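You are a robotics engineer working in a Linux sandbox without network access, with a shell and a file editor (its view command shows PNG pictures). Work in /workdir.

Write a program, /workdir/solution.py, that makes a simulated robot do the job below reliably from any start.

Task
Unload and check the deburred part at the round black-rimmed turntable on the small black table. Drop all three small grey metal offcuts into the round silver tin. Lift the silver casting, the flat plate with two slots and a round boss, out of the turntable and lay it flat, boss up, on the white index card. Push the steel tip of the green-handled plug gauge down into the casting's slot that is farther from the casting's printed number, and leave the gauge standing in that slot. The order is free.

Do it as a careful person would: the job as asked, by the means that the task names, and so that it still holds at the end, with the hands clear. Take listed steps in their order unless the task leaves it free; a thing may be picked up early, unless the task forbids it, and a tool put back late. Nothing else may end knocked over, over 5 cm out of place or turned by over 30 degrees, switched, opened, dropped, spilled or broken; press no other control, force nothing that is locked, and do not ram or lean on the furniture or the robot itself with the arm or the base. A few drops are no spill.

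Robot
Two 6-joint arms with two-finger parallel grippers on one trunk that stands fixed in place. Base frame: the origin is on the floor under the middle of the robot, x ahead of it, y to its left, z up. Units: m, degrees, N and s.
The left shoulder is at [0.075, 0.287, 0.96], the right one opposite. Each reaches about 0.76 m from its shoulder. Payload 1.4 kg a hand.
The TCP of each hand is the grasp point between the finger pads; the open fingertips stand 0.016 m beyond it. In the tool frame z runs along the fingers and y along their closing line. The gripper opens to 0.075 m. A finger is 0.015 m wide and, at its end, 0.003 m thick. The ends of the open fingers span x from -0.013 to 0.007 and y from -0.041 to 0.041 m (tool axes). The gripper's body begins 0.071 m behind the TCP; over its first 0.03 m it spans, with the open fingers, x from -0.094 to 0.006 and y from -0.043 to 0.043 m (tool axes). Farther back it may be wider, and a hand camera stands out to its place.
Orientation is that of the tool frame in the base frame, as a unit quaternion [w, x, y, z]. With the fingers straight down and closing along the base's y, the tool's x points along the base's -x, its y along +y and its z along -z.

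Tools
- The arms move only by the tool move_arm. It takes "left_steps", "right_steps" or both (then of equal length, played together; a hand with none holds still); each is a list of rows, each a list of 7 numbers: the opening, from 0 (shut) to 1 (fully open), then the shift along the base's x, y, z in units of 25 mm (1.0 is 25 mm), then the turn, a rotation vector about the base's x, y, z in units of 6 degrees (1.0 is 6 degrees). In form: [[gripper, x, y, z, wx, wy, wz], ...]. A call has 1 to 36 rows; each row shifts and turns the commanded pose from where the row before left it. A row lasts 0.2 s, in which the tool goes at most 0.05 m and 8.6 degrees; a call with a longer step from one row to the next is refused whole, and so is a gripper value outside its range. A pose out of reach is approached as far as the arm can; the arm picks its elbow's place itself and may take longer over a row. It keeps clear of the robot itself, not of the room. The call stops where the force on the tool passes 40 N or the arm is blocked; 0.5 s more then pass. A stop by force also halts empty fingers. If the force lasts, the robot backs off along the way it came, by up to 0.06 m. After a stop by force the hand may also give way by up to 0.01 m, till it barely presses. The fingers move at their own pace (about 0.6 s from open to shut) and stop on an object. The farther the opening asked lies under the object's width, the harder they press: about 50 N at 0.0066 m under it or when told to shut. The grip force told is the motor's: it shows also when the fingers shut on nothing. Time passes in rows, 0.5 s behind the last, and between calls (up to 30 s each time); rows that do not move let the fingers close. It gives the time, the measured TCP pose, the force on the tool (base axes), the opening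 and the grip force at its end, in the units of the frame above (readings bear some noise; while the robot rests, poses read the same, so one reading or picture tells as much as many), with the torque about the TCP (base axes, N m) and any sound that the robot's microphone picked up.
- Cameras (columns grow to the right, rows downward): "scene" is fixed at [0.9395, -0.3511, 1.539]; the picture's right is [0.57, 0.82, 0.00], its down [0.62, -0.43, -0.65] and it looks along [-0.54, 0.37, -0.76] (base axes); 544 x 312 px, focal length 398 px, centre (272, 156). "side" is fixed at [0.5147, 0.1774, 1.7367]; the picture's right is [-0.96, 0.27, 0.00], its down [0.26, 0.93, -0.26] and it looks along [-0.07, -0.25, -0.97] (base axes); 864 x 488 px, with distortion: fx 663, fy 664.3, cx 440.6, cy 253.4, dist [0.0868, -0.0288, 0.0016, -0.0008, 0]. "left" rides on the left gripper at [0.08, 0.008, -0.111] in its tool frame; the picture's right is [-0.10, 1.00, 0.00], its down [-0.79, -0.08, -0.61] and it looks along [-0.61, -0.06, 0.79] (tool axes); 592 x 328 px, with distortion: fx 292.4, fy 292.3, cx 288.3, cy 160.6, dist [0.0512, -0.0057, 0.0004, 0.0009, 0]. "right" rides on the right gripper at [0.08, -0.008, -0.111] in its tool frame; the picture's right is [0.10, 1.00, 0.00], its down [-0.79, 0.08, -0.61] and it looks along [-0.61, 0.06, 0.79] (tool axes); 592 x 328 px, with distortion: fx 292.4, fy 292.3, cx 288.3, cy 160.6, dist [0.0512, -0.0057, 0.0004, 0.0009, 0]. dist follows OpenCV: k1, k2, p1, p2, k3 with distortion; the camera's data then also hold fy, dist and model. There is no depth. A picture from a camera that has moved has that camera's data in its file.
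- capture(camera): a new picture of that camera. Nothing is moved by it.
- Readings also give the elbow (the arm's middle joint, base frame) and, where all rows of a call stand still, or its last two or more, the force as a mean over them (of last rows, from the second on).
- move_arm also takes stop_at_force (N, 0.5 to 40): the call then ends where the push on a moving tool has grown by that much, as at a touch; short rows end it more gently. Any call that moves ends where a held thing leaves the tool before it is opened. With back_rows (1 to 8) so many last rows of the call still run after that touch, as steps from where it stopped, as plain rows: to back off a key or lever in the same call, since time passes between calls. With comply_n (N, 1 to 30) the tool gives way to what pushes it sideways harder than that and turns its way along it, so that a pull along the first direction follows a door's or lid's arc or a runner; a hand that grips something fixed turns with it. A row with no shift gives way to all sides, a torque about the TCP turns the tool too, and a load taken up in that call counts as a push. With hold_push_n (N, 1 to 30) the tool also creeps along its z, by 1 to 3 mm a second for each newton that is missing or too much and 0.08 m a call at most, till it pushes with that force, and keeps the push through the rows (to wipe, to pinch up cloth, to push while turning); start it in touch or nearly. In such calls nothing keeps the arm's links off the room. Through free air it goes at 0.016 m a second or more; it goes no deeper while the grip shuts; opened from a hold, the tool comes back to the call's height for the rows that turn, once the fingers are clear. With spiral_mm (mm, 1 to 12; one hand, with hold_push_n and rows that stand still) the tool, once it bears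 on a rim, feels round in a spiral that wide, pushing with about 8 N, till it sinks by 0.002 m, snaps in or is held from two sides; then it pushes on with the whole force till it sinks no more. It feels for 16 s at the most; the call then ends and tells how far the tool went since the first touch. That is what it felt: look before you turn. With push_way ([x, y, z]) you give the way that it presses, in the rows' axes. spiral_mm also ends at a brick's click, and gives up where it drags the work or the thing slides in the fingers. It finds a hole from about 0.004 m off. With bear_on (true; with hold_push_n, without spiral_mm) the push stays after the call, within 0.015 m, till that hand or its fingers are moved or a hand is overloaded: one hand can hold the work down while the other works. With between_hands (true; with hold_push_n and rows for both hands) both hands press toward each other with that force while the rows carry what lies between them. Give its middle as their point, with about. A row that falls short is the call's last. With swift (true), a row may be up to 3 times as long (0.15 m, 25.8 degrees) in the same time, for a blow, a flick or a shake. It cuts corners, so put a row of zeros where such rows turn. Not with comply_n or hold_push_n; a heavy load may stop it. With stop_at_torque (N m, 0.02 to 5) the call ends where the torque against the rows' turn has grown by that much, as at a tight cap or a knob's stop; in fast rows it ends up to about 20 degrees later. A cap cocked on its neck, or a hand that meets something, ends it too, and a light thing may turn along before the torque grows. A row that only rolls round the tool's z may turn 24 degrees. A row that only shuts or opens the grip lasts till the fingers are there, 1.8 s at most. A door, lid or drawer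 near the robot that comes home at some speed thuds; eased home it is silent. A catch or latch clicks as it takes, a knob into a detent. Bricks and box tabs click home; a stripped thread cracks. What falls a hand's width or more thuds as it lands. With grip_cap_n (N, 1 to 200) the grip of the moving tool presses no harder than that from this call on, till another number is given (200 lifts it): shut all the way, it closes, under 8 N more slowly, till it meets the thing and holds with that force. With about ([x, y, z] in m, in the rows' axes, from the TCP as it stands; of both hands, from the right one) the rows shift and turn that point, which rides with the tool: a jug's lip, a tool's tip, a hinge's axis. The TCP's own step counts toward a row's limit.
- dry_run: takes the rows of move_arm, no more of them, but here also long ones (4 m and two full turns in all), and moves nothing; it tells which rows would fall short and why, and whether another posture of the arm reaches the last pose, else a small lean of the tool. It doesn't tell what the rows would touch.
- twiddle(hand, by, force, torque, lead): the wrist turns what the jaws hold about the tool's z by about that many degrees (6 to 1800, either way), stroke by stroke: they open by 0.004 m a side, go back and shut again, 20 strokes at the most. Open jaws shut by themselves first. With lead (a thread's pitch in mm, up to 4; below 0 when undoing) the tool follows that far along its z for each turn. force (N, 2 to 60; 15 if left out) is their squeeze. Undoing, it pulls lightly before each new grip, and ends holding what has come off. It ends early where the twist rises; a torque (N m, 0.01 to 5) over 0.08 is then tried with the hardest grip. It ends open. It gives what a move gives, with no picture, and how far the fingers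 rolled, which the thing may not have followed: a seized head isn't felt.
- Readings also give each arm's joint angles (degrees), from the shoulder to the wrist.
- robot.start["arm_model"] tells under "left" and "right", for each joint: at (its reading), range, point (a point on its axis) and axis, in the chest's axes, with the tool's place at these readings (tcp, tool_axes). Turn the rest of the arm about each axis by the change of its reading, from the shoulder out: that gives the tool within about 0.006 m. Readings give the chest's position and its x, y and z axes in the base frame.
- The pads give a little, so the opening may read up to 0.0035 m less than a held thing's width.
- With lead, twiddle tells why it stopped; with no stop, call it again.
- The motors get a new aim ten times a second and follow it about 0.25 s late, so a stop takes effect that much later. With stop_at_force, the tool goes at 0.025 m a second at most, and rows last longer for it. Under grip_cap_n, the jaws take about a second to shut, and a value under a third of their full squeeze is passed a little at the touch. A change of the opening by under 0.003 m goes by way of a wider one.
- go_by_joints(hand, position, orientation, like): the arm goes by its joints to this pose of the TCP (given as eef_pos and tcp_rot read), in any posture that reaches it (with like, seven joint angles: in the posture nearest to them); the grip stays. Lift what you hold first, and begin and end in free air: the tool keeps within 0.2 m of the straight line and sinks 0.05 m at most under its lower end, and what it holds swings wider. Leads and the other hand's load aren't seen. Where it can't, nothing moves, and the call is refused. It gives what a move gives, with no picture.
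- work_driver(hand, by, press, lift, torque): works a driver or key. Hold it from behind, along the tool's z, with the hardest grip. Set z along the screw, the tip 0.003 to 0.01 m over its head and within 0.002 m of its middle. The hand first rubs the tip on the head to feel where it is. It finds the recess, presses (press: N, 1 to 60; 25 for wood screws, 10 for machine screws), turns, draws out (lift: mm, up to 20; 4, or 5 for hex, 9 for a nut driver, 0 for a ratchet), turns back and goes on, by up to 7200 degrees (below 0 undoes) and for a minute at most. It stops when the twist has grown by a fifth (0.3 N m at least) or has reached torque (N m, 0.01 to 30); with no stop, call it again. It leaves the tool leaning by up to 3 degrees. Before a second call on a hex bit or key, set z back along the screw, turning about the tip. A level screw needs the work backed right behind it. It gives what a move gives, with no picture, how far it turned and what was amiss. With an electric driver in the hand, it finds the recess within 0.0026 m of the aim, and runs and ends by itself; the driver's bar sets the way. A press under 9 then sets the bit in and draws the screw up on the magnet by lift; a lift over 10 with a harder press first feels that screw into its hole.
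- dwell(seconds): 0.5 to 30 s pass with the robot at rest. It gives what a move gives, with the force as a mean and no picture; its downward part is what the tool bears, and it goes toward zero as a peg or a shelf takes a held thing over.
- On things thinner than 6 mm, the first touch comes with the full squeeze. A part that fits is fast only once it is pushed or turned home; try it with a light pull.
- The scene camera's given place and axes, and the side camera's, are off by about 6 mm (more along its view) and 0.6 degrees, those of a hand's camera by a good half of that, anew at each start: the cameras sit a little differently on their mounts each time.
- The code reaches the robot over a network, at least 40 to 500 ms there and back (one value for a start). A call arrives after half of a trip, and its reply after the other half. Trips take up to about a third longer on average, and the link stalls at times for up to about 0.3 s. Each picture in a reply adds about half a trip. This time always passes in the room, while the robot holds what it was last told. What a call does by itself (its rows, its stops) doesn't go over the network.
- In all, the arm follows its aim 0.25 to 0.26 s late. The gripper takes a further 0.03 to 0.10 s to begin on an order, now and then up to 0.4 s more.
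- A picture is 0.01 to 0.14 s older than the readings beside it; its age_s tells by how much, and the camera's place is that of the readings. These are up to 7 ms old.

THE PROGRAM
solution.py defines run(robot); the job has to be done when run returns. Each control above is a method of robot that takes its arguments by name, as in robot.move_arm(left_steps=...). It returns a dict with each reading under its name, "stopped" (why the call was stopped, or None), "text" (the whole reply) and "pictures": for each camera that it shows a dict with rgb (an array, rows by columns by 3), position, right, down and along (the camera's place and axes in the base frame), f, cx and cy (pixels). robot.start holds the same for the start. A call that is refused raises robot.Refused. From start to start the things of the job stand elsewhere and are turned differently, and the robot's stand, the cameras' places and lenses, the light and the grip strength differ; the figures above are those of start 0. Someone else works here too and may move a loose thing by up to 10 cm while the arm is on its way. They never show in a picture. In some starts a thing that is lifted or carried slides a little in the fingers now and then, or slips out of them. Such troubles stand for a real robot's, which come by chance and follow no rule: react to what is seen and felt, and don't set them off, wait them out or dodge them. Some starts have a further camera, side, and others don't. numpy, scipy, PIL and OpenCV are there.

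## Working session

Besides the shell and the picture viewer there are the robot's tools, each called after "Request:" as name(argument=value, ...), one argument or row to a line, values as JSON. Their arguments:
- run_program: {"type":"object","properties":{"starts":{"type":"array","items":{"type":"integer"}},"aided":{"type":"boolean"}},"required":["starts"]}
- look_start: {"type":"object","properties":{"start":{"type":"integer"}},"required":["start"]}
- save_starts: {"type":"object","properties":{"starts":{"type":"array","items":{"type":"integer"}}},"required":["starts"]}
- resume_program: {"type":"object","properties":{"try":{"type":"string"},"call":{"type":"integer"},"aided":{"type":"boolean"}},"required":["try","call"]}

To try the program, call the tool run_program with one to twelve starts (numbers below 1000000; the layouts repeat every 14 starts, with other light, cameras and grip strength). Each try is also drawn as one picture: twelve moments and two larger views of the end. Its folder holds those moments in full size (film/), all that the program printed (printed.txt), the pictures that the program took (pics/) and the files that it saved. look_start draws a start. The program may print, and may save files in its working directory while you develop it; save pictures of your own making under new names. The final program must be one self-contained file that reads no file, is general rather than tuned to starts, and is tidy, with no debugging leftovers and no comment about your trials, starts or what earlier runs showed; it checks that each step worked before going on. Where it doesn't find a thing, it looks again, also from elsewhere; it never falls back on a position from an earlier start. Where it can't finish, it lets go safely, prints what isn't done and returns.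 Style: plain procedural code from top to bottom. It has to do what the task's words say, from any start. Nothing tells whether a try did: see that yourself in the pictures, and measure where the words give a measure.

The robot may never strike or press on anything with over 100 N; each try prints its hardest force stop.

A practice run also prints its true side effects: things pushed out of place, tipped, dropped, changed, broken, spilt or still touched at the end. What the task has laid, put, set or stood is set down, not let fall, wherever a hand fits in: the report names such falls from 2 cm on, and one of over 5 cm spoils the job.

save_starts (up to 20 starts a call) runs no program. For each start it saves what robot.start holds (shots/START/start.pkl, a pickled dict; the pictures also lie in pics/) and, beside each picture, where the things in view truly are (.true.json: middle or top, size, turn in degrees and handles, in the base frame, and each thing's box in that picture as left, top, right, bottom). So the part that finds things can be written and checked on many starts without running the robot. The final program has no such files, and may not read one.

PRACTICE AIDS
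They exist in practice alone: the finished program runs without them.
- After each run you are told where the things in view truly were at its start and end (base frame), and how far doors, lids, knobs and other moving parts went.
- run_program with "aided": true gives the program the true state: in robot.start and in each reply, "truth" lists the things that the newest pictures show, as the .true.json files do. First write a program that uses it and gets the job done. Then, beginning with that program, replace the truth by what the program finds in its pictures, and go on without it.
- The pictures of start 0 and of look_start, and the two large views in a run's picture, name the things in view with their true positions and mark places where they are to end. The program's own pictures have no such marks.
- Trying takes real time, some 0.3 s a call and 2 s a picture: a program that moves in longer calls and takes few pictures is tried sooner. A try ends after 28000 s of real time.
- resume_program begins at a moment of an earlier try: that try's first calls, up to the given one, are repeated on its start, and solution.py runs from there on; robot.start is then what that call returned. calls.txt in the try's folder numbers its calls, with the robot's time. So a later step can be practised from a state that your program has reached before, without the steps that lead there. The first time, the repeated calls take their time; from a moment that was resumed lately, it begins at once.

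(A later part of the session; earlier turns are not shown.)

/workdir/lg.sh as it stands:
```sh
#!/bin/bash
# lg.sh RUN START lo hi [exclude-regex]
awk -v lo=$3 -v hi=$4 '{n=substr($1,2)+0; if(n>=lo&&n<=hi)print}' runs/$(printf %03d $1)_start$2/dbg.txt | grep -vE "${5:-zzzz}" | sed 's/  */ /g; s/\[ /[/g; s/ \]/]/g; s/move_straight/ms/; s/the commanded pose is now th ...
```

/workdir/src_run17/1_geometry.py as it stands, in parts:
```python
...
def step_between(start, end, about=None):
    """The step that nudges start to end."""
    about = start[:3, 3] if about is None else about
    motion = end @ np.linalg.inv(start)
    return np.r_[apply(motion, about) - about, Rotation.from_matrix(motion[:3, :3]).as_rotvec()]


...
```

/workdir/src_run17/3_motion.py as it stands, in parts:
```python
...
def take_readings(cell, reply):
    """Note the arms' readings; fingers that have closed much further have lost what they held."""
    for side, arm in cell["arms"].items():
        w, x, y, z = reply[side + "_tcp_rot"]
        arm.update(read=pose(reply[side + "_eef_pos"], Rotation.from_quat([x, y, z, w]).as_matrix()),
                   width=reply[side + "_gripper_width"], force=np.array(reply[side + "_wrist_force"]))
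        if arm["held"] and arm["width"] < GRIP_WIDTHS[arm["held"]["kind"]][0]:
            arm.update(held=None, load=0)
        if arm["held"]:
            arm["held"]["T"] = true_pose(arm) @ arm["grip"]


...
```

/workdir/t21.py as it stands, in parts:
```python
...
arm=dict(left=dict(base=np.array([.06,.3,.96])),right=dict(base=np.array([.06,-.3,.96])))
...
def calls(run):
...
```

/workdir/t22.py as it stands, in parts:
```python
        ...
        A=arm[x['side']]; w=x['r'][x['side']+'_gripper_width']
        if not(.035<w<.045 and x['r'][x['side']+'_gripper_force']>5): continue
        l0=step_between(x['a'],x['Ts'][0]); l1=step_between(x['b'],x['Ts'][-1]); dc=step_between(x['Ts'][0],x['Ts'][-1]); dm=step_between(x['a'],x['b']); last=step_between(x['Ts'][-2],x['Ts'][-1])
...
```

```bash
cd /workdir && cat > t23.py <<'E'
from t21 import *
rows=[]
for run in [d.split('/')[-1].replace('_start',':') for d in sorted(glob.glob('runs/01[578]_*'))]:
    for x in calls(run):
        A=arm[x['side']]; w=x['r'][x['side']+'_gripper_width']
        if not(.035<w<.045 and x['r'][x['side']+'_gripper_force']>5 and x['good']): continue
        l0=step_between(x['a'],x['Ts'][0]); l1=step_between(x['b'],x['Ts'][-1]); dc=step_between(x['Ts'][0],x['Ts'][-1]); dm=step_between(x['a'],x['b'])
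        if np.linalg.norm(l1[:3])<.052: continue
        h=lambda s:np.hypot(*s[:2])*1e3
        rows.append((bool(x['r']['stopped']),np.linalg.norm(l1[:3]),'%7s %3d %s rows %2d lag0 h%3.0f z%4.0f | lag1 %3.0f h%3.0f z%4.0f a%4.1f | d %3.0f | cmd h%3.0f z%4.0f mov h%3.0f z%4.0f Fz %.1f'%(run,x['c'],'STOP' if x['r']['stopped'] else '    ',len(x['Ts'])-1,h(l0),l0[2]*1e3,np.linalg.norm(l1[:3])*1e3,h(l1),l1[2]*1e3,np.degrees(np.linalg.norm(l1[3:])),np.linalg.norm((l1-l0)[:3])*1e3,h(dc),dc[2]*1e3,h(dm),dm[2]*1e3,x['r'][x['side']+'_wrist_force'][2])))
rows.sort(); print(len(rows))
for r in rows[::1]: 
    if r[0] or r[1]>.0585: print(r[2])
E
python3 t23.py
```

```text
117
  017:2  90      rows  5 lag0 h 27 z  58 | lag1  59 h 26 z  53 a 8.8 | d   5 | cmd h  2 z  -7 mov h  3 z  -2 Fz -8.7
  015:3 119      rows  5 lag0 h 32 z  55 | lag1  59 h 32 z  49 a 9.2 | d   5 | cmd h  2 z  -9 mov h  2 z  -4 Fz -3.9
  017:2  93      rows  4 lag0 h 25 z  54 | lag1  59 h 25 z  53 a 8.5 | d   1 | cmd h  1 z  -0 mov h  1 z   0 Fz -4.0
  017:6  88      rows 12 lag0 h  3 z  -8 | lag1  59 h 26 z  53 a10.1 | d  67 | cmd h 28 z  64 mov h  1 z   3 Fz -5.4
  015:5  89      rows  5 lag0 h 22 z  57 | lag1  59 h 21 z  55 a 8.6 | d   2 | cmd h  2 z   6 mov h  2 z   8 Fz -7.0
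  017:2  92      rows  4 lag0 h 24 z  50 | lag1  59 h 25 z  54 a 8.3 | d   4 | cmd h  1 z   1 mov h  1 z  -2 Fz -6.0
 017:10 159      rows  9 lag0 h 26 z  57 | lag1  59 h 29 z  52 a 8.9 | d   6 | cmd h  3 z -53 mov h  1 z -48 Fz -6.6
  015:3 117      rows  5 lag0 h 29 z  50 | lag1  60 h 30 z  51 a 8.9 | d   2 | cmd h  4 z  -8 mov h  1 z  -9 Fz -8.3
  015:0  74      rows 12 lag0 h  1 z  -6 | lag1  60 h 24 z  55 a 9.8 | d  66 | cmd h 26 z  65 mov h  1 z   4 Fz -5.1
  015:2 102      rows  4 lag0 h 25 z  57 | lag1  60 h 24 z  55 a 8.2 | d   2 | cmd h  1 z  -2 mov h  1 z   0 Fz -5.7
 015:13 169      rows  6 lag0 h 33 z  52 | lag1  60 h 33 z  50 a 9.6 | d   2 | cmd h  1 z  -8 mov h  1 z  -5 Fz -6.3
  015:1  97      rows  6 lag0 h 25 z  62 | lag1  60 h 25 z  55 a 8.7 | d   7 | cmd h  1 z -13 mov h  2 z  -5 Fz -6.7
 015:13  77      rows 12 lag0 h  5 z  -8 | lag1  60 h 21 z  56 a10.0 | d  68 | cmd h 25 z  66 mov h  1 z   2 Fz -4.5
  015:2  98      rows  6 lag0 h 26 z  59 | lag1  60 h 25 z  55 a 8.5 | d   5 | cmd h  2 z -11 mov h  2 z  -7 Fz -7.1
  015:8  96      rows  4 lag0 h 23 z  58 | lag1  61 h 21 z  57 a 8.4 | d   2 | cmd h  2 z   3 mov h  4 z   4 Fz -5.1
  015:8  79      rows 16 lag0 h 29 z  65 | lag1  61 h 18 z  58 a 8.5 | d  13 | cmd h213 z -19 mov h213 z -12 Fz -6.2
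  015:8  97      rows  4 lag0 h 21 z  57 | lag1  61 h 21 z  57 a 8.4 | d   1 | cmd h  1 z  -1 mov h  1 z  -1 Fz -7.5
 017:11 156      rows 11 lag0 h 35 z  43 | lag1  61 h 43 z  43 a10.8 | d   8 | cmd h  2 z -69 mov h  7 z -69 Fz -7.8
  015:5  88      rows 10 lag0 h 16 z  54 | lag1  61 h 22 z  57 a 8.4 | d   6 | cmd h  4 z -62 mov h  2 z -65 Fz -7.7
  015:3 103      rows  5 lag0 h 32 z  56 | lag1  61 h 31 z  53 a10.5 | d   4 | cmd h  1 z   4 mov h  2 z   7 Fz -6.0
 017:11 147      rows 10 lag0 h 32 z  33 | lag1  61 h 38 z  49 a12.2 | d  16 | cmd h  7 z  50 mov h  3 z  34 Fz -5.3
 015:13 168      rows  6 lag0 h 32 z  54 | lag1  62 h 33 z  52 a 9.9 | d   2 | cmd h  1 z -10 mov h  0 z  -8 Fz -4.6
  015:8  85      rows  5 lag0 h 23 z  62 | lag1  62 h 20 z  58 a 8.4 | d   5 | cmd h  3 z   8 mov h  6 z  11 Fz -8.1
  015:2 101      rows  4 lag0 h 23 z  51 | lag1  62 h 25 z  57 a 8.5 | d   6 | cmd h  2 z   6 mov h  1 z   0 Fz -5.1
  017:2  80      rows 15 lag0 h 31 z  65 | lag1  62 h 23 z  58 a 9.5 | d  14 | cmd h230 z  -8 mov h224 z   0 Fz -7.5
 017:10 165      rows  4 lag0 h 30 z  55 | lag1  62 h 28 z  55 a 8.7 | d   2 | cmd h  2 z   3 mov h  3 z   3 Fz -7.2
 015:13 158      rows 12 lag0 h 32 z  53 | lag1  62 h 29 z  55 a10.2 | d   4 | cmd h 46 z  42 mov h 49 z  40 Fz -7.3
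  015:8  95      rows  4 lag0 h 21 z  54 | lag1  62 h 23 z  58 a 8.7 | d   4 | cmd h  1 z   0 mov h  2 z  -3 Fz -8.2
 015:13 154      rows  6 lag0 h 35 z  58 | lag1  62 h 32 z  53 a10.4 | d   6 | cmd h  1 z   7 mov h  4 z  12 Fz -6.2
 017:10 154      rows 15 lag0 h 30 z  59 | lag1  63 h 26 z  57 a 9.2 | d   9 | cmd h222 z -10 mov h215 z  -8 Fz -6.8
 017:11 157      rows  6 lag0 h 43 z  43 | lag1  63 h 40 z  48 a11.0 | d   5 | cmd h  8 z  13 mov h 11 z   8 Fz -7.5
  015:2  86      rows 15 lag0 h 29 z  63 | lag1  63 h 21 z  59 a 8.8 | d  10 | cmd h222 z -14 mov h219 z -10 Fz -6.2
 017:10 164      rows  6 lag0 h 29 z  52 | lag1  63 h 30 z  55 a 9.3 | d   4 | cmd h  4 z -10 mov h  3 z -14 Fz -7.2
 015:13 163      rows 11 lag0 h 29 z  55 | lag1  63 h 32 z  54 a10.2 | d   3 | cmd h  4 z -63 mov h  3 z -62 Fz -6.1
  015:3 118      rows  4 lag0 h 30 z  51 | lag1  63 h 32 z  55 a 9.6 | d   4 | cmd h  2 z   4 mov h  1 z   0 Fz -5.7
  015:8  88      rows  5 lag0 h 23 z  64 | lag1  63 h 21 z  60 a 8.3 | d   5 | cmd h  1 z   3 mov h  4 z   7 Fz -5.2
  017:2  85      rows 11 lag0 h 23 z  58 | lag1  64 h 27 z  58 a 9.2 | d   4 | cmd h  2 z -66 mov h  2 z -66 Fz -7.7
 017:10 166      rows  4 lag0 h 28 z  55 | lag1  64 h 29 z  57 a 9.0 | d   2 | cmd h  2 z   0 mov h  1 z  -1 Fz -5.8
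  015:8  89      rows  4 lag0 h 21 z  60 | lag1  64 h 22 z  60 a 8.6 | d   2 | cmd h  2 z  -3 mov h  4 z  -4 Fz -7.3
  015:2  93      rows  5 lag0 h 24 z  60 | lag1  65 h 26 z  59 a 8.9 | d   2 | cmd h  4 z  -9 mov h  6 z  -8 Fz -7.9
  015:3 102      rows 10 lag0 h 25 z  34 | lag1  65 h 32 z  56 a10.7 | d  23 | cmd h  4 z  49 mov h  3 z  27 Fz -7.5
  015:2  92      rows  5 lag0 h 28 z  64 | lag1  65 h 24 z  60 a 8.9 | d   6 | cmd h  5 z  12 mov h  9 z  15 Fz -5.6
  015:8  84      rows 10 lag0 h 18 z  58 | lag1  66 h 23 z  62 a 9.0 | d   7 | cmd h  4 z -58 mov h  2 z -62 Fz -5.7
  015:8  86      rows  5 lag0 h 20 z  58 | lag1  66 h 24 z  62 a 9.0 | d   5 | cmd h  3 z  -6 mov h  7 z  -9 Fz -7.8
  015:1  96      rows  5 lag0 h 27 z  62 | lag1  67 h 25 z  62 a 9.2 | d   2 | cmd h  1 z   3 mov h  4 z   4 Fz -7.8
 017:10 150      rows 10 lag0 h 26 z  37 | lag1  67 h 30 z  59 a10.9 | d  23 | cmd h  4 z  49 mov h  0 z  27 Fz -7.6
  017:7  92      rows  5 lag0 h 31 z  64 | lag1  67 h 31 z  60 a10.1 | d   5 | cmd h  1 z  -8 mov h  1 z  -3 Fz -6.8
  015:9  77      rows  5 lag0 h 34 z  60 | lag1  67 h 32 z  59 a11.5 | d   2 | cmd h  2 z   7 mov h  3 z   8 Fz -7.5
  015:8  87      rows  5 lag0 h 24 z  62 | lag1  68 h 23 z  64 a 8.9 | d   2 | cmd h  1 z   2 mov h  2 z  -0 Fz -6.5
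  015:1  95      rows  4 lag0 h 25 z  64 | lag1  68 h 27 z  62 a 9.6 | d   3 | cmd h  3 z  -9 mov h  5 z  -7 Fz -6.0
 015:13 153      rows 10 lag0 h 27 z  35 | lag1  68 h 35 z  58 a11.1 | d  25 | cmd h  5 z  47 mov h  4 z  24 Fz -7.7
  015:9  76      rows 10 lag0 h 26 z  36 | lag1  69 h 34 z  60 a11.6 | d  25 | cmd h  4 z  48 mov h  4 z  25 Fz -7.5
  015:1  94      rows  4 lag0 h 29 z  69 | lag1  69 h 25 z  64 a 9.6 | d   5 | cmd h  1 z   3 mov h  5 z   7 Fz -6.8
  015:2  82      rows  5 lag0 h 31 z  67 | lag1  69 h 29 z  63 a11.2 | d   5 | cmd h  1 z   6 mov h  2 z  10 Fz -6.5
  017:7  81      rows 15 lag0 h 32 z  71 | lag1  70 h 26 z  64 a10.3 | d  11 | cmd h222 z  -9 mov h216 z  -2 Fz -5.3
  015:2  91      rows 10 lag0 h 21 z  59 | lag1  70 h 28 z  64 a 9.8 | d   9 | cmd h  3 z -59 mov h  5 z -63 Fz -8.2
  015:1  92      rows  5 lag0 h 26 z  68 | lag1  70 h 26 z  65 a 9.5 | d   4 | cmd h  3 z  -6 mov h  3 z  -2 Fz -9.9
  017:7  86      rows 10 lag0 h 26 z  64 | lag1  70 h 30 z  63 a10.3 | d   4 | cmd h  4 z -60 mov h  1 z -59 Fz -5.0
  015:8  75      rows  5 lag0 h 30 z  68 | lag1  71 h 29 z  65 a12.4 | d   4 | cmd h  1 z   3 mov h  2 z   7 Fz -6.6
  015:1  82      rows 15 lag0 h 29 z  75 | lag1  71 h 23 z  68 a10.3 | d  11 | cmd h220 z -14 mov h217 z  -7 Fz -6.3
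  017:7  91      rows  6 lag0 h 30 z  63 | lag1  72 h 31 z  64 a10.6 | d   2 | cmd h  3 z -10 mov h  2 z -11 Fz -4.2
  017:2  76      rows  5 lag0 h 32 z  67 | lag1  72 h 31 z  65 a11.7 | d   2 | cmd h  1 z   6 mov h  2 z   8 Fz -6.1
  015:5  79      rows 10 lag0 h 25 z  46 | lag1  73 h 28 z  67 a11.6 | d  21 | cmd h  4 z  52 mov h  1 z  31 Fz -7.7
  015:1  87      rows 10 lag0 h 23 z  68 | lag1  73 h 26 z  68 a10.0 | d   3 | cmd h  3 z -60 mov h  1 z -61 Fz -7.3
  015:2  81      rows 10 lag0 h 24 z  42 | lag1  74 h 31 z  67 a11.7 | d  26 | cmd h  5 z  51 mov h  2 z  25 Fz -6.6
  017:2  75      rows 10 lag0 h 26 z  42 | lag1  74 h 32 z  67 a11.7 | d  26 | cmd h  4 z  49 mov h  3 z  25 Fz -8.2
  015:1  93      rows  5 lag0 h 26 z  65 | lag1  74 h 29 z  69 a10.2 | d   5 | cmd h  2 z  -5 mov h  5 z  -8 Fz -5.6
  015:8  74      rows 10 lag0 h 25 z  45 | lag1  74 h 30 z  68 a12.6 | d  24 | cmd h  3 z  51 mov h  2 z  28 Fz -5.7
  017:7  77      rows 10 lag0 h 25 z  47 | lag1  78 h 32 z  71 a12.5 | d  24 | cmd h  5 z  51 mov h  4 z  28 Fz -8.2
  015:1  78      rows  6 lag0 h 32 z  79 | lag1  81 h 29 z  75 a13.1 | d   5 | cmd h  1 z  10 mov h  3 z  14 Fz -7.0
  015:1  77      rows 10 lag0 h 25 z  49 | lag1  85 h 32 z  79 a13.6 | d  31 | cmd h  3 z  51 mov h  3 z  20 Fz -7.3
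 015:13  78      rows 10 lag0 h 21 z  56 | lag1  88 h 26 z  84 a13.9 | d  28 | cmd h  3 z  54 mov h  3 z  26 Fz -7.0
 015:13  79      rows  5 lag0 h 26 z  84 | lag1  88 h 25 z  85 a14.2 | d   2 | cmd h  2 z   6 mov h  3 z   4 Fz -9.5
  017:0  74 STOP rows 12 lag0 h  3 z  -7 | lag1  61 h 24 z  56 a10.2 | d  68 | cmd h 26 z  64 mov h  1 z   1 Fz 0.0
  015:5  90 STOP rows  5 lag0 h 21 z  55 | lag1  70 h 27 z  64 a10.1 | d  11 | cmd h  3 z  -5 mov h  9 z -15 Fz -0.1
  017:4  75 STOP rows 10 lag0 h 25 z  44 | lag1 101 h 46 z  90 a16.7 | d  51 | cmd h  4 z  51 mov h 18 z   4 Fz -3.1
 017:12 102 STOP rows 10 lag0 h 26 z  49 | lag1 106 h 42 z  97 a17.9 | d  50 | cmd h  3 z  52 mov h 13 z   4 Fz -1.8
  017:6  89 STOP rows 10 lag0 h 26 z  53 | lag1 110 h 41 z 102 a18.1 | d  51 | cmd h  4 z  53 mov h 12 z   4 Fz -1.9
  015:0  75 STOP rows 10 lag0 h 24 z  55 | lag1 113 h 40 z 105 a18.5 | d  53 | cmd h  3 z  54 mov h 13 z   4 Fz -0.7
  018:0  27 STOP rows 16 lag0 h 21 z  46 | lag1 135 h 50 z 125 a22.2 | d  85 | cmd h  4 z  86 mov h 26 z   7 Fz -2.0
  018:6  28 STOP rows 16 lag0 h 21 z  48 | lag1 136 h 48 z 127 a22.3 | d  84 | cmd h  4 z  87 mov h 24 z   8 Fz -2.8
```

```bash
cd /workdir && W=170 ./lg.sh 17 10 0 135 'view|ink|confirm (tin|card|casting|gauge)|  \. (table|casting|tin|card|gauge)|plan_watch|travel .* True|mount|find_again' | head -70;  W=170 ./lg.sh 17 10 280 343 'view|ink|confirm (tin|card|casting|gauge)|  \. (table|casting|tin|card|gauge)|plan_watch|travel .* True|mount|find_again' | head -50
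```

```text
[0] offset [-6. 3.6 0.]
[0] >> survey
[10] survey
[10] . offcut [485. -79. 744.] sure 0.60 err[0.2 -0.4 -0.] yaw 44/38.0 tilt 0.0/0
[10] . offcut [513. -8. 744.] sure 0.55 err[0.4 -0.5 -0.1] yaw 46/43.0 tilt 0.0/0
[10] . offcut [460. 227. 744.] sure 0.51 err[-0.4 -0.7 -0.] yaw 160/157.0 tilt 0.0/0
[10] >> clear_offcuts
[10] plan_offcut_grasp 8.5s ['left', '[457. 225. 762.] az -20 lean 8 side 12', 0.034]
[15] confirm offcut 0.47/38 err[-0.4 0.1 -0.] yaw 163/157.0 tilt 0.0/0
[16] ms left True n 1 to [455. 224. 782.] miss [-2.4 0.1 -0.1] [0.3 0.2 -0.4] F [-0.8 0.9 1.9] w 33.3
[17] confirm offcut 0.54/43 err[-0.3 0.4 -0.] yaw 164/157.0 tilt 0.0/0
[18] ms left True n 1 to [457. 226. 762.] miss [-0.7 0.1 -0.6] [0. 0.3 0.4] F [-2.8 0.3 1.5] w 33.3
[18] approach -> True
[21] ms left True n 1 to [452. 221. 821.] miss [0.6 -0.3 -1.4] [-0.1 -0.2 -0.2] F [0.1 0.2 -1.4] w 33.9
[21] take offcut False w 33.9 err[-1.3 -5.6 -0.] yaw 164/154.0 tilt 0.0/0 F [0.1 0.2 -1.4]
[21] plan_offcut_grasp 1.4s ['right', '[511. -10. 759.] az 46 lean 16 side 0', 0.034]
[27] confirm offcut 0.57/41 err[0.1 -0.8 -0.1] yaw 47/43.0 tilt 0.0/0
[29] ms right True n 2 to [509. -13. 779.] miss [1. 0.3 0.4] [-0.3 -0.2 0.] F [-1.7 -0.5 0.6] w 33.7
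[30] confirm offcut 0.46/46 err[0.6 -0.8 -0.1] yaw 47/43.0 tilt 0.0/0
[34] ms right True n 4 to [511. -11. 759.] miss [0. -0.2 -1.2] [0.3 0.6 0.2] F [0.5 -0.7 1.7] w 33.7
[34] approach -> True
[35] take offcut True w 12.0 err[-0.4 -1.8 -0.1] yaw 47/43.0 tilt 0.0/0 F [0.4 -0.1 0.9]
[36] ms right True n 1 to [508. -16. 818.] miss [1.9 -0.3 -6.8] [0.4 -0.4 0.1] F [1.7 0.4 -1.1] w 12.0
[36] plan_drop 5.9s ['[500. 98. 771.] az 42 lean 48 side 0', 0.05, '[0. 0. 0.]']
[41] ms right True n 1 to [500. 98. 771.] miss [2.4 -2.1 2.1] [0.3 -0.5 -0.4] F [-2.2 -1.7 1.9] w 12.0
[43] ms right True n 1 to [500. 98. 821.] miss [1.8 0.9 2.7] [0.4 -0.6 -0.] F [0.2 -0.2 -1.6] w 23.6
[43] left 2
[43] plan_offcut_grasp 1.0s ['right', '[484. -80. 758.] az 44 lean 8 side 0', 0.034]
[48] confirm offcut 0.59/41 err[-0. -0.4 -0.] yaw 43/38.0 tilt 0.0/0
[49] ms right True n 1 to [483. -81. 778.] miss [0.6 -1.1 1.1] [-0. -0.1 0.5] F [-2.6 -0.2 2.1] w 33.8
[50] confirm offcut 0.51/47 err[-0.5 -0.4 -0.] yaw 43/38.0 tilt 0.0/0
[52] ms right True n 2 to [483. -80. 758.] miss [-0.4 -0.4 -0.5] [-0.6 0.1 0.1] F [7.5 4. 1.3] w 33.8
[52] approach -> True
[53] take offcut True w 11.9 err[0.5 -1.4 -0.] yaw 43/41.0 tilt 0.0/0 F [3. 2. 2.2]
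[54] ms right True n 1 to [479. -82. 817.] miss [0.7 0.1 1.6] [0.2 -0.4 0.2] F [1.7 0.6 -1.7] w 11.9
[54] plan_drop 8.8s ['[488. 80. 782.] az 42 lean 24 side 0', 0.04, '[-0. -0. 0.]']
[57] ms right True n 1 to [488. 80. 782.] miss [-0.2 -0.4 2.5] [-0. -0.3 -0.2] F [-1.6 -2.6 2.] w 11.9
[59] ms right True n 1 to [488. 80. 822.] miss [-2.9 0.4 -0.8] [-0.5 0.1 0.3] F [-0.8 -1.1 -1.9] w 24.1
[59] left 1
[59] >> survey
[74] survey
[74] . offcut [664. 277. 747.] sure 0.43 err[202.6 43.4 3.] yaw 3/154.0 tilt 90.0/0
[74] plan_offcut_grasp 8.1s None
[74] >> survey
[84] survey
[84] . offcut [627. 277. 747.] sure 0.44 err[166.1 43.2 3.] yaw 2/154.0 tilt 90.0/0
[84] plan_offcut_grasp 14.5s None
[84] >> survey
[98] survey
[98] . offcut [461. 232. 744.] sure 0.47 err[-0. -2. -0.] yaw 157/154.0 tilt 0.0/0
[98] plan_offcut_grasp 15.9s ['left', '[461. 227. 764.] az -23 lean -8 side 20', 0.034]
[103] confirm offcut 0.57/36 err[-0.2 -2. -0.] yaw 157/154.0 tilt 0.0/0
[104] ms left True n 1 to [461. 223. 784.] miss [2.2 -1.1 1.7] [-0. -0.1 -0.4] F [-1.1 -1.3 1.5] w 34.4
[105] confirm offcut 0.56/43 err[-0.3 -2.1 -0.] yaw 157/154.0 tilt 0.0/0
[108] ms left True n 3 to [461. 227. 764.] miss [-0.9 -0.2 0.5] [0. 0.5 0.3] F [-3.4 1.2 0.5] w 34.4
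[108] approach -> True
[111] ms left True n 1 to [460. 214. 825.] miss [0.8 0.5 -2.6] [-0.2 -0.2 -0.2] F [-0.5 1. -2.] w 34.1
[111] take offcut False w 34.1 err[0.7 -1.1 -0.] yaw 157/156.0 tilt 0.0/0 F [-0.5 1. -2.]
[111] >> survey
[122] survey
[122] . offcut [747. -175. 744.] sure 0.40 err[252.2 -260.4 -4.] yaw -176/-11.0 tilt 0.0/0
[122] plan_offcut_grasp 2.4s None
[122] >> survey
[280] >> survey
[290] survey
[290] . offcut [460. 230. 744.] sure 0.47 err[0. -2.8 -0.] yaw 157/156.0 tilt 0.0/0
[290] >> clear_offcuts
[290] plan_offcut_grasp 8.4s ['left', '[455. 229. 763.] az -11 lean 23 side 12', 0.034]
[295] confirm offcut 0.55/39 err[-0.5 -2.3 -0.] yaw 158/156.0 tilt 0.0/0
[296] ms left True n 1 to [450. 228. 783.] miss [-1.2 -0.1 -1.4] [0.3 0. 0.1] F [-4.5 0.8 1.1] w 34.1
[297] confirm offcut 0.52/43 err[-0.7 -2.3 -0.] yaw 158/156.0 tilt 0.0/0
[300] ms left True n 3 to [454. 229. 763.] miss [0.9 -0.4 0.2] [-0.3 0.1 -0.1] F [-1.4 -0.2 1.] w 34.1
[300] approach -> True
[303] ms left True n 1 to [441. 223. 824.] miss [1.4 -1.7 -0.5] [-0.1 -0.1 -0.3] F [0.2 0.5 -2.5] w 34.0
[303] take offcut False w 34.0 err[-0.7 -5.3 -0.] yaw 158/141.0 tilt 0.0/0 F [0.2 0.5 -2.5]
[303] >> survey
[318] survey
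[318] . offcut [459. 260. 744.] sure 0.43 err[-1.4 24.2 0.] yaw 48/141.0 tilt 0.0/0
[318] plan_offcut_grasp 5.0s ['left', '[459. 264. 763.] az 48 lean -16 side -12', 0.034]
[323] MISSING offcut 0.13/57 err[-1.4 24.2 0.] yaw 48/141.0 tilt 0.0/0
[323] MOVED
[323] . offcut [460. 234. 744.] sure 0.55 err[0.1 -1.7 -0.] yaw 145/141.0 tilt 0.0/0
[323] approach -> False
[323] take offcut False w 34.2 err[0.1 -1.7 -0.] yaw 145/141.0 tilt 0.0/0 F [-2.1 -0.3 -0.8]
[323] plan_offcut_grasp 6.4s ['left', '[456. 234. 763.] az -35 lean 16 side 12', 0.034]
[327] confirm offcut 0.54/39 err[0.5 -1.3 -0.] yaw 148/141.0 tilt 0.0/0
[329] ms left True n 2 to [453. 234. 783.] miss [-0. 0.1 -2.2] [-0. 0. 0.2] F [2.8 0.4 -2.5] w 34.2
[330] confirm offcut 0.59/43 err[1.1 -1.9 -0.] yaw 151/141.0 tilt 0.0/0
[333] ms left True n 3 to [457. 233. 763.] miss [0.7 0.8 -0.4] [0.2 0.1 -0.4] F [-2.6 0.7 1.1] w 34.2
[333] approach -> True
[334] take offcut True w 11.9 err[1.1 -1.9 -0.] yaw 151/145.0 tilt 0.0/1 F [-3.1 0.9 0.4]
[335] ms left True n 1 to [446. 232. 821.] miss [3. -1.1 1.4] [-0.3 -0.7 -0.1] F [-0.2 0.8 -2.4] w 11.8
[335] plan_drop 3.7s ['[483. 92. 778.] az -1 lean 8 side 0', 0.05, '[-0. 0. 0.]']
[338] ms left True n 1 to [483. 92. 778.] miss [0. -0.3 0.1] [-0. 0.4 0.3] F [-0.6 1.1 1.4] w 11.8
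[340] ms left True n 1 to [483. 92. 828.] miss [0.6 1.5 -1.5] [0.6 0. -0.1] F [-5.6 3.5 -1.7] w 24.0
[340] left 0
[343] clock 739s real 2160s cpu 335s
```

```bash
cd /workdir && ls && wc -l src/*.py && cat build.sh && cat sub.py && cat ev.sh && cat lg.sh
```

```text
P.json
build.sh
calib.py
data.py
dev.py
eng.py
ev.sh
ex
fake.py
fing.py
kin.py
lg.sh
lib0.py
mkres.py
mkx.py
models.py
ov.py
pics
runs
shots
solution.py
src
src_ctx3
src_run15
src_run17
start0
sub.py
t1.py
t10.py
t11.py
t12.py
t13.py
t14.py
t15.py
t16.py
t17.py
t18.py
t19.py
t2.py
t20.py
t21.py
t22.py
t23.py
t3.py
t4.py
t5.py
t6.py
t7.py
t8.py
t9.py
tools.py
v
  319 src/1_geometry.py
  245 src/2_vision.py
  364 src/3_motion.py
  291 src/4_look.py
  713 src/5_job.py
  116 src/debug.py
 2048 total
#!/bin/bash
# build.sh            -> final solution.py
# build.sh "dict(verbose=1)" [experiment.py] -> with debug hooks
cd /workdir; cat src/[0-9]_*.py > solution.py
if [ -n "$1" ]; then echo -e "\n\nOPT=$1" >> solution.py; cat src/debug.py >> solution.py; [ -n "$2" ] && cat "$2" >> solution.py; fi
python3 -m py_compile solution.py && wc -l solution.py; rm -rf __pycache__
def sub(f,a,b):
    s=open(f).read(); assert s.count(a)==1,(f,a,s.count(a)); open(f,'w').write(s.replace(a,b))
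def between(f,a,b):
    s=open(f).read(); i=s.index(a); return s[i:s.index(b,i)]
G='src/1_geometry.py'; V='src/2_vision.py'; M='src/3_motion.py'; L='src/4_look.py'; J='src/5_job.py'
#!/bin/bash
# ev.sh RUN [starts] -> unusual events
for d in runs/$(printf %03d $1)_start${2:-*}; do echo "== $d $(tail -1 $d/dbg.txt | cut -c1-80)"; grep -E "!!|False|MISSING|MOVED|NOT REG|PUT BACK|>> survey|Error|None$" $d/dbg.txt | grep -v "leave ->" | tail -n +2 | sed 's/  */ /g' | cut -c1-${W:-150} | head -${N:-14}; done
#!/bin/bash
# lg.sh RUN START lo hi [exclude-regex]
awk -v lo=$3 -v hi=$4 '{n=substr($1,2)+0; if(n>=lo&&n<=hi)print}' runs/$(printf %03d $1)_start$2/dbg.txt | grep -vE "${5:-zzzz}" | sed 's/  */ /g; s/\[ /[/g; s/ \]/]/g; s/move_straight/ms/; s/the commanded pose is now the measured one//' | cut -c1-${W:-175}
```

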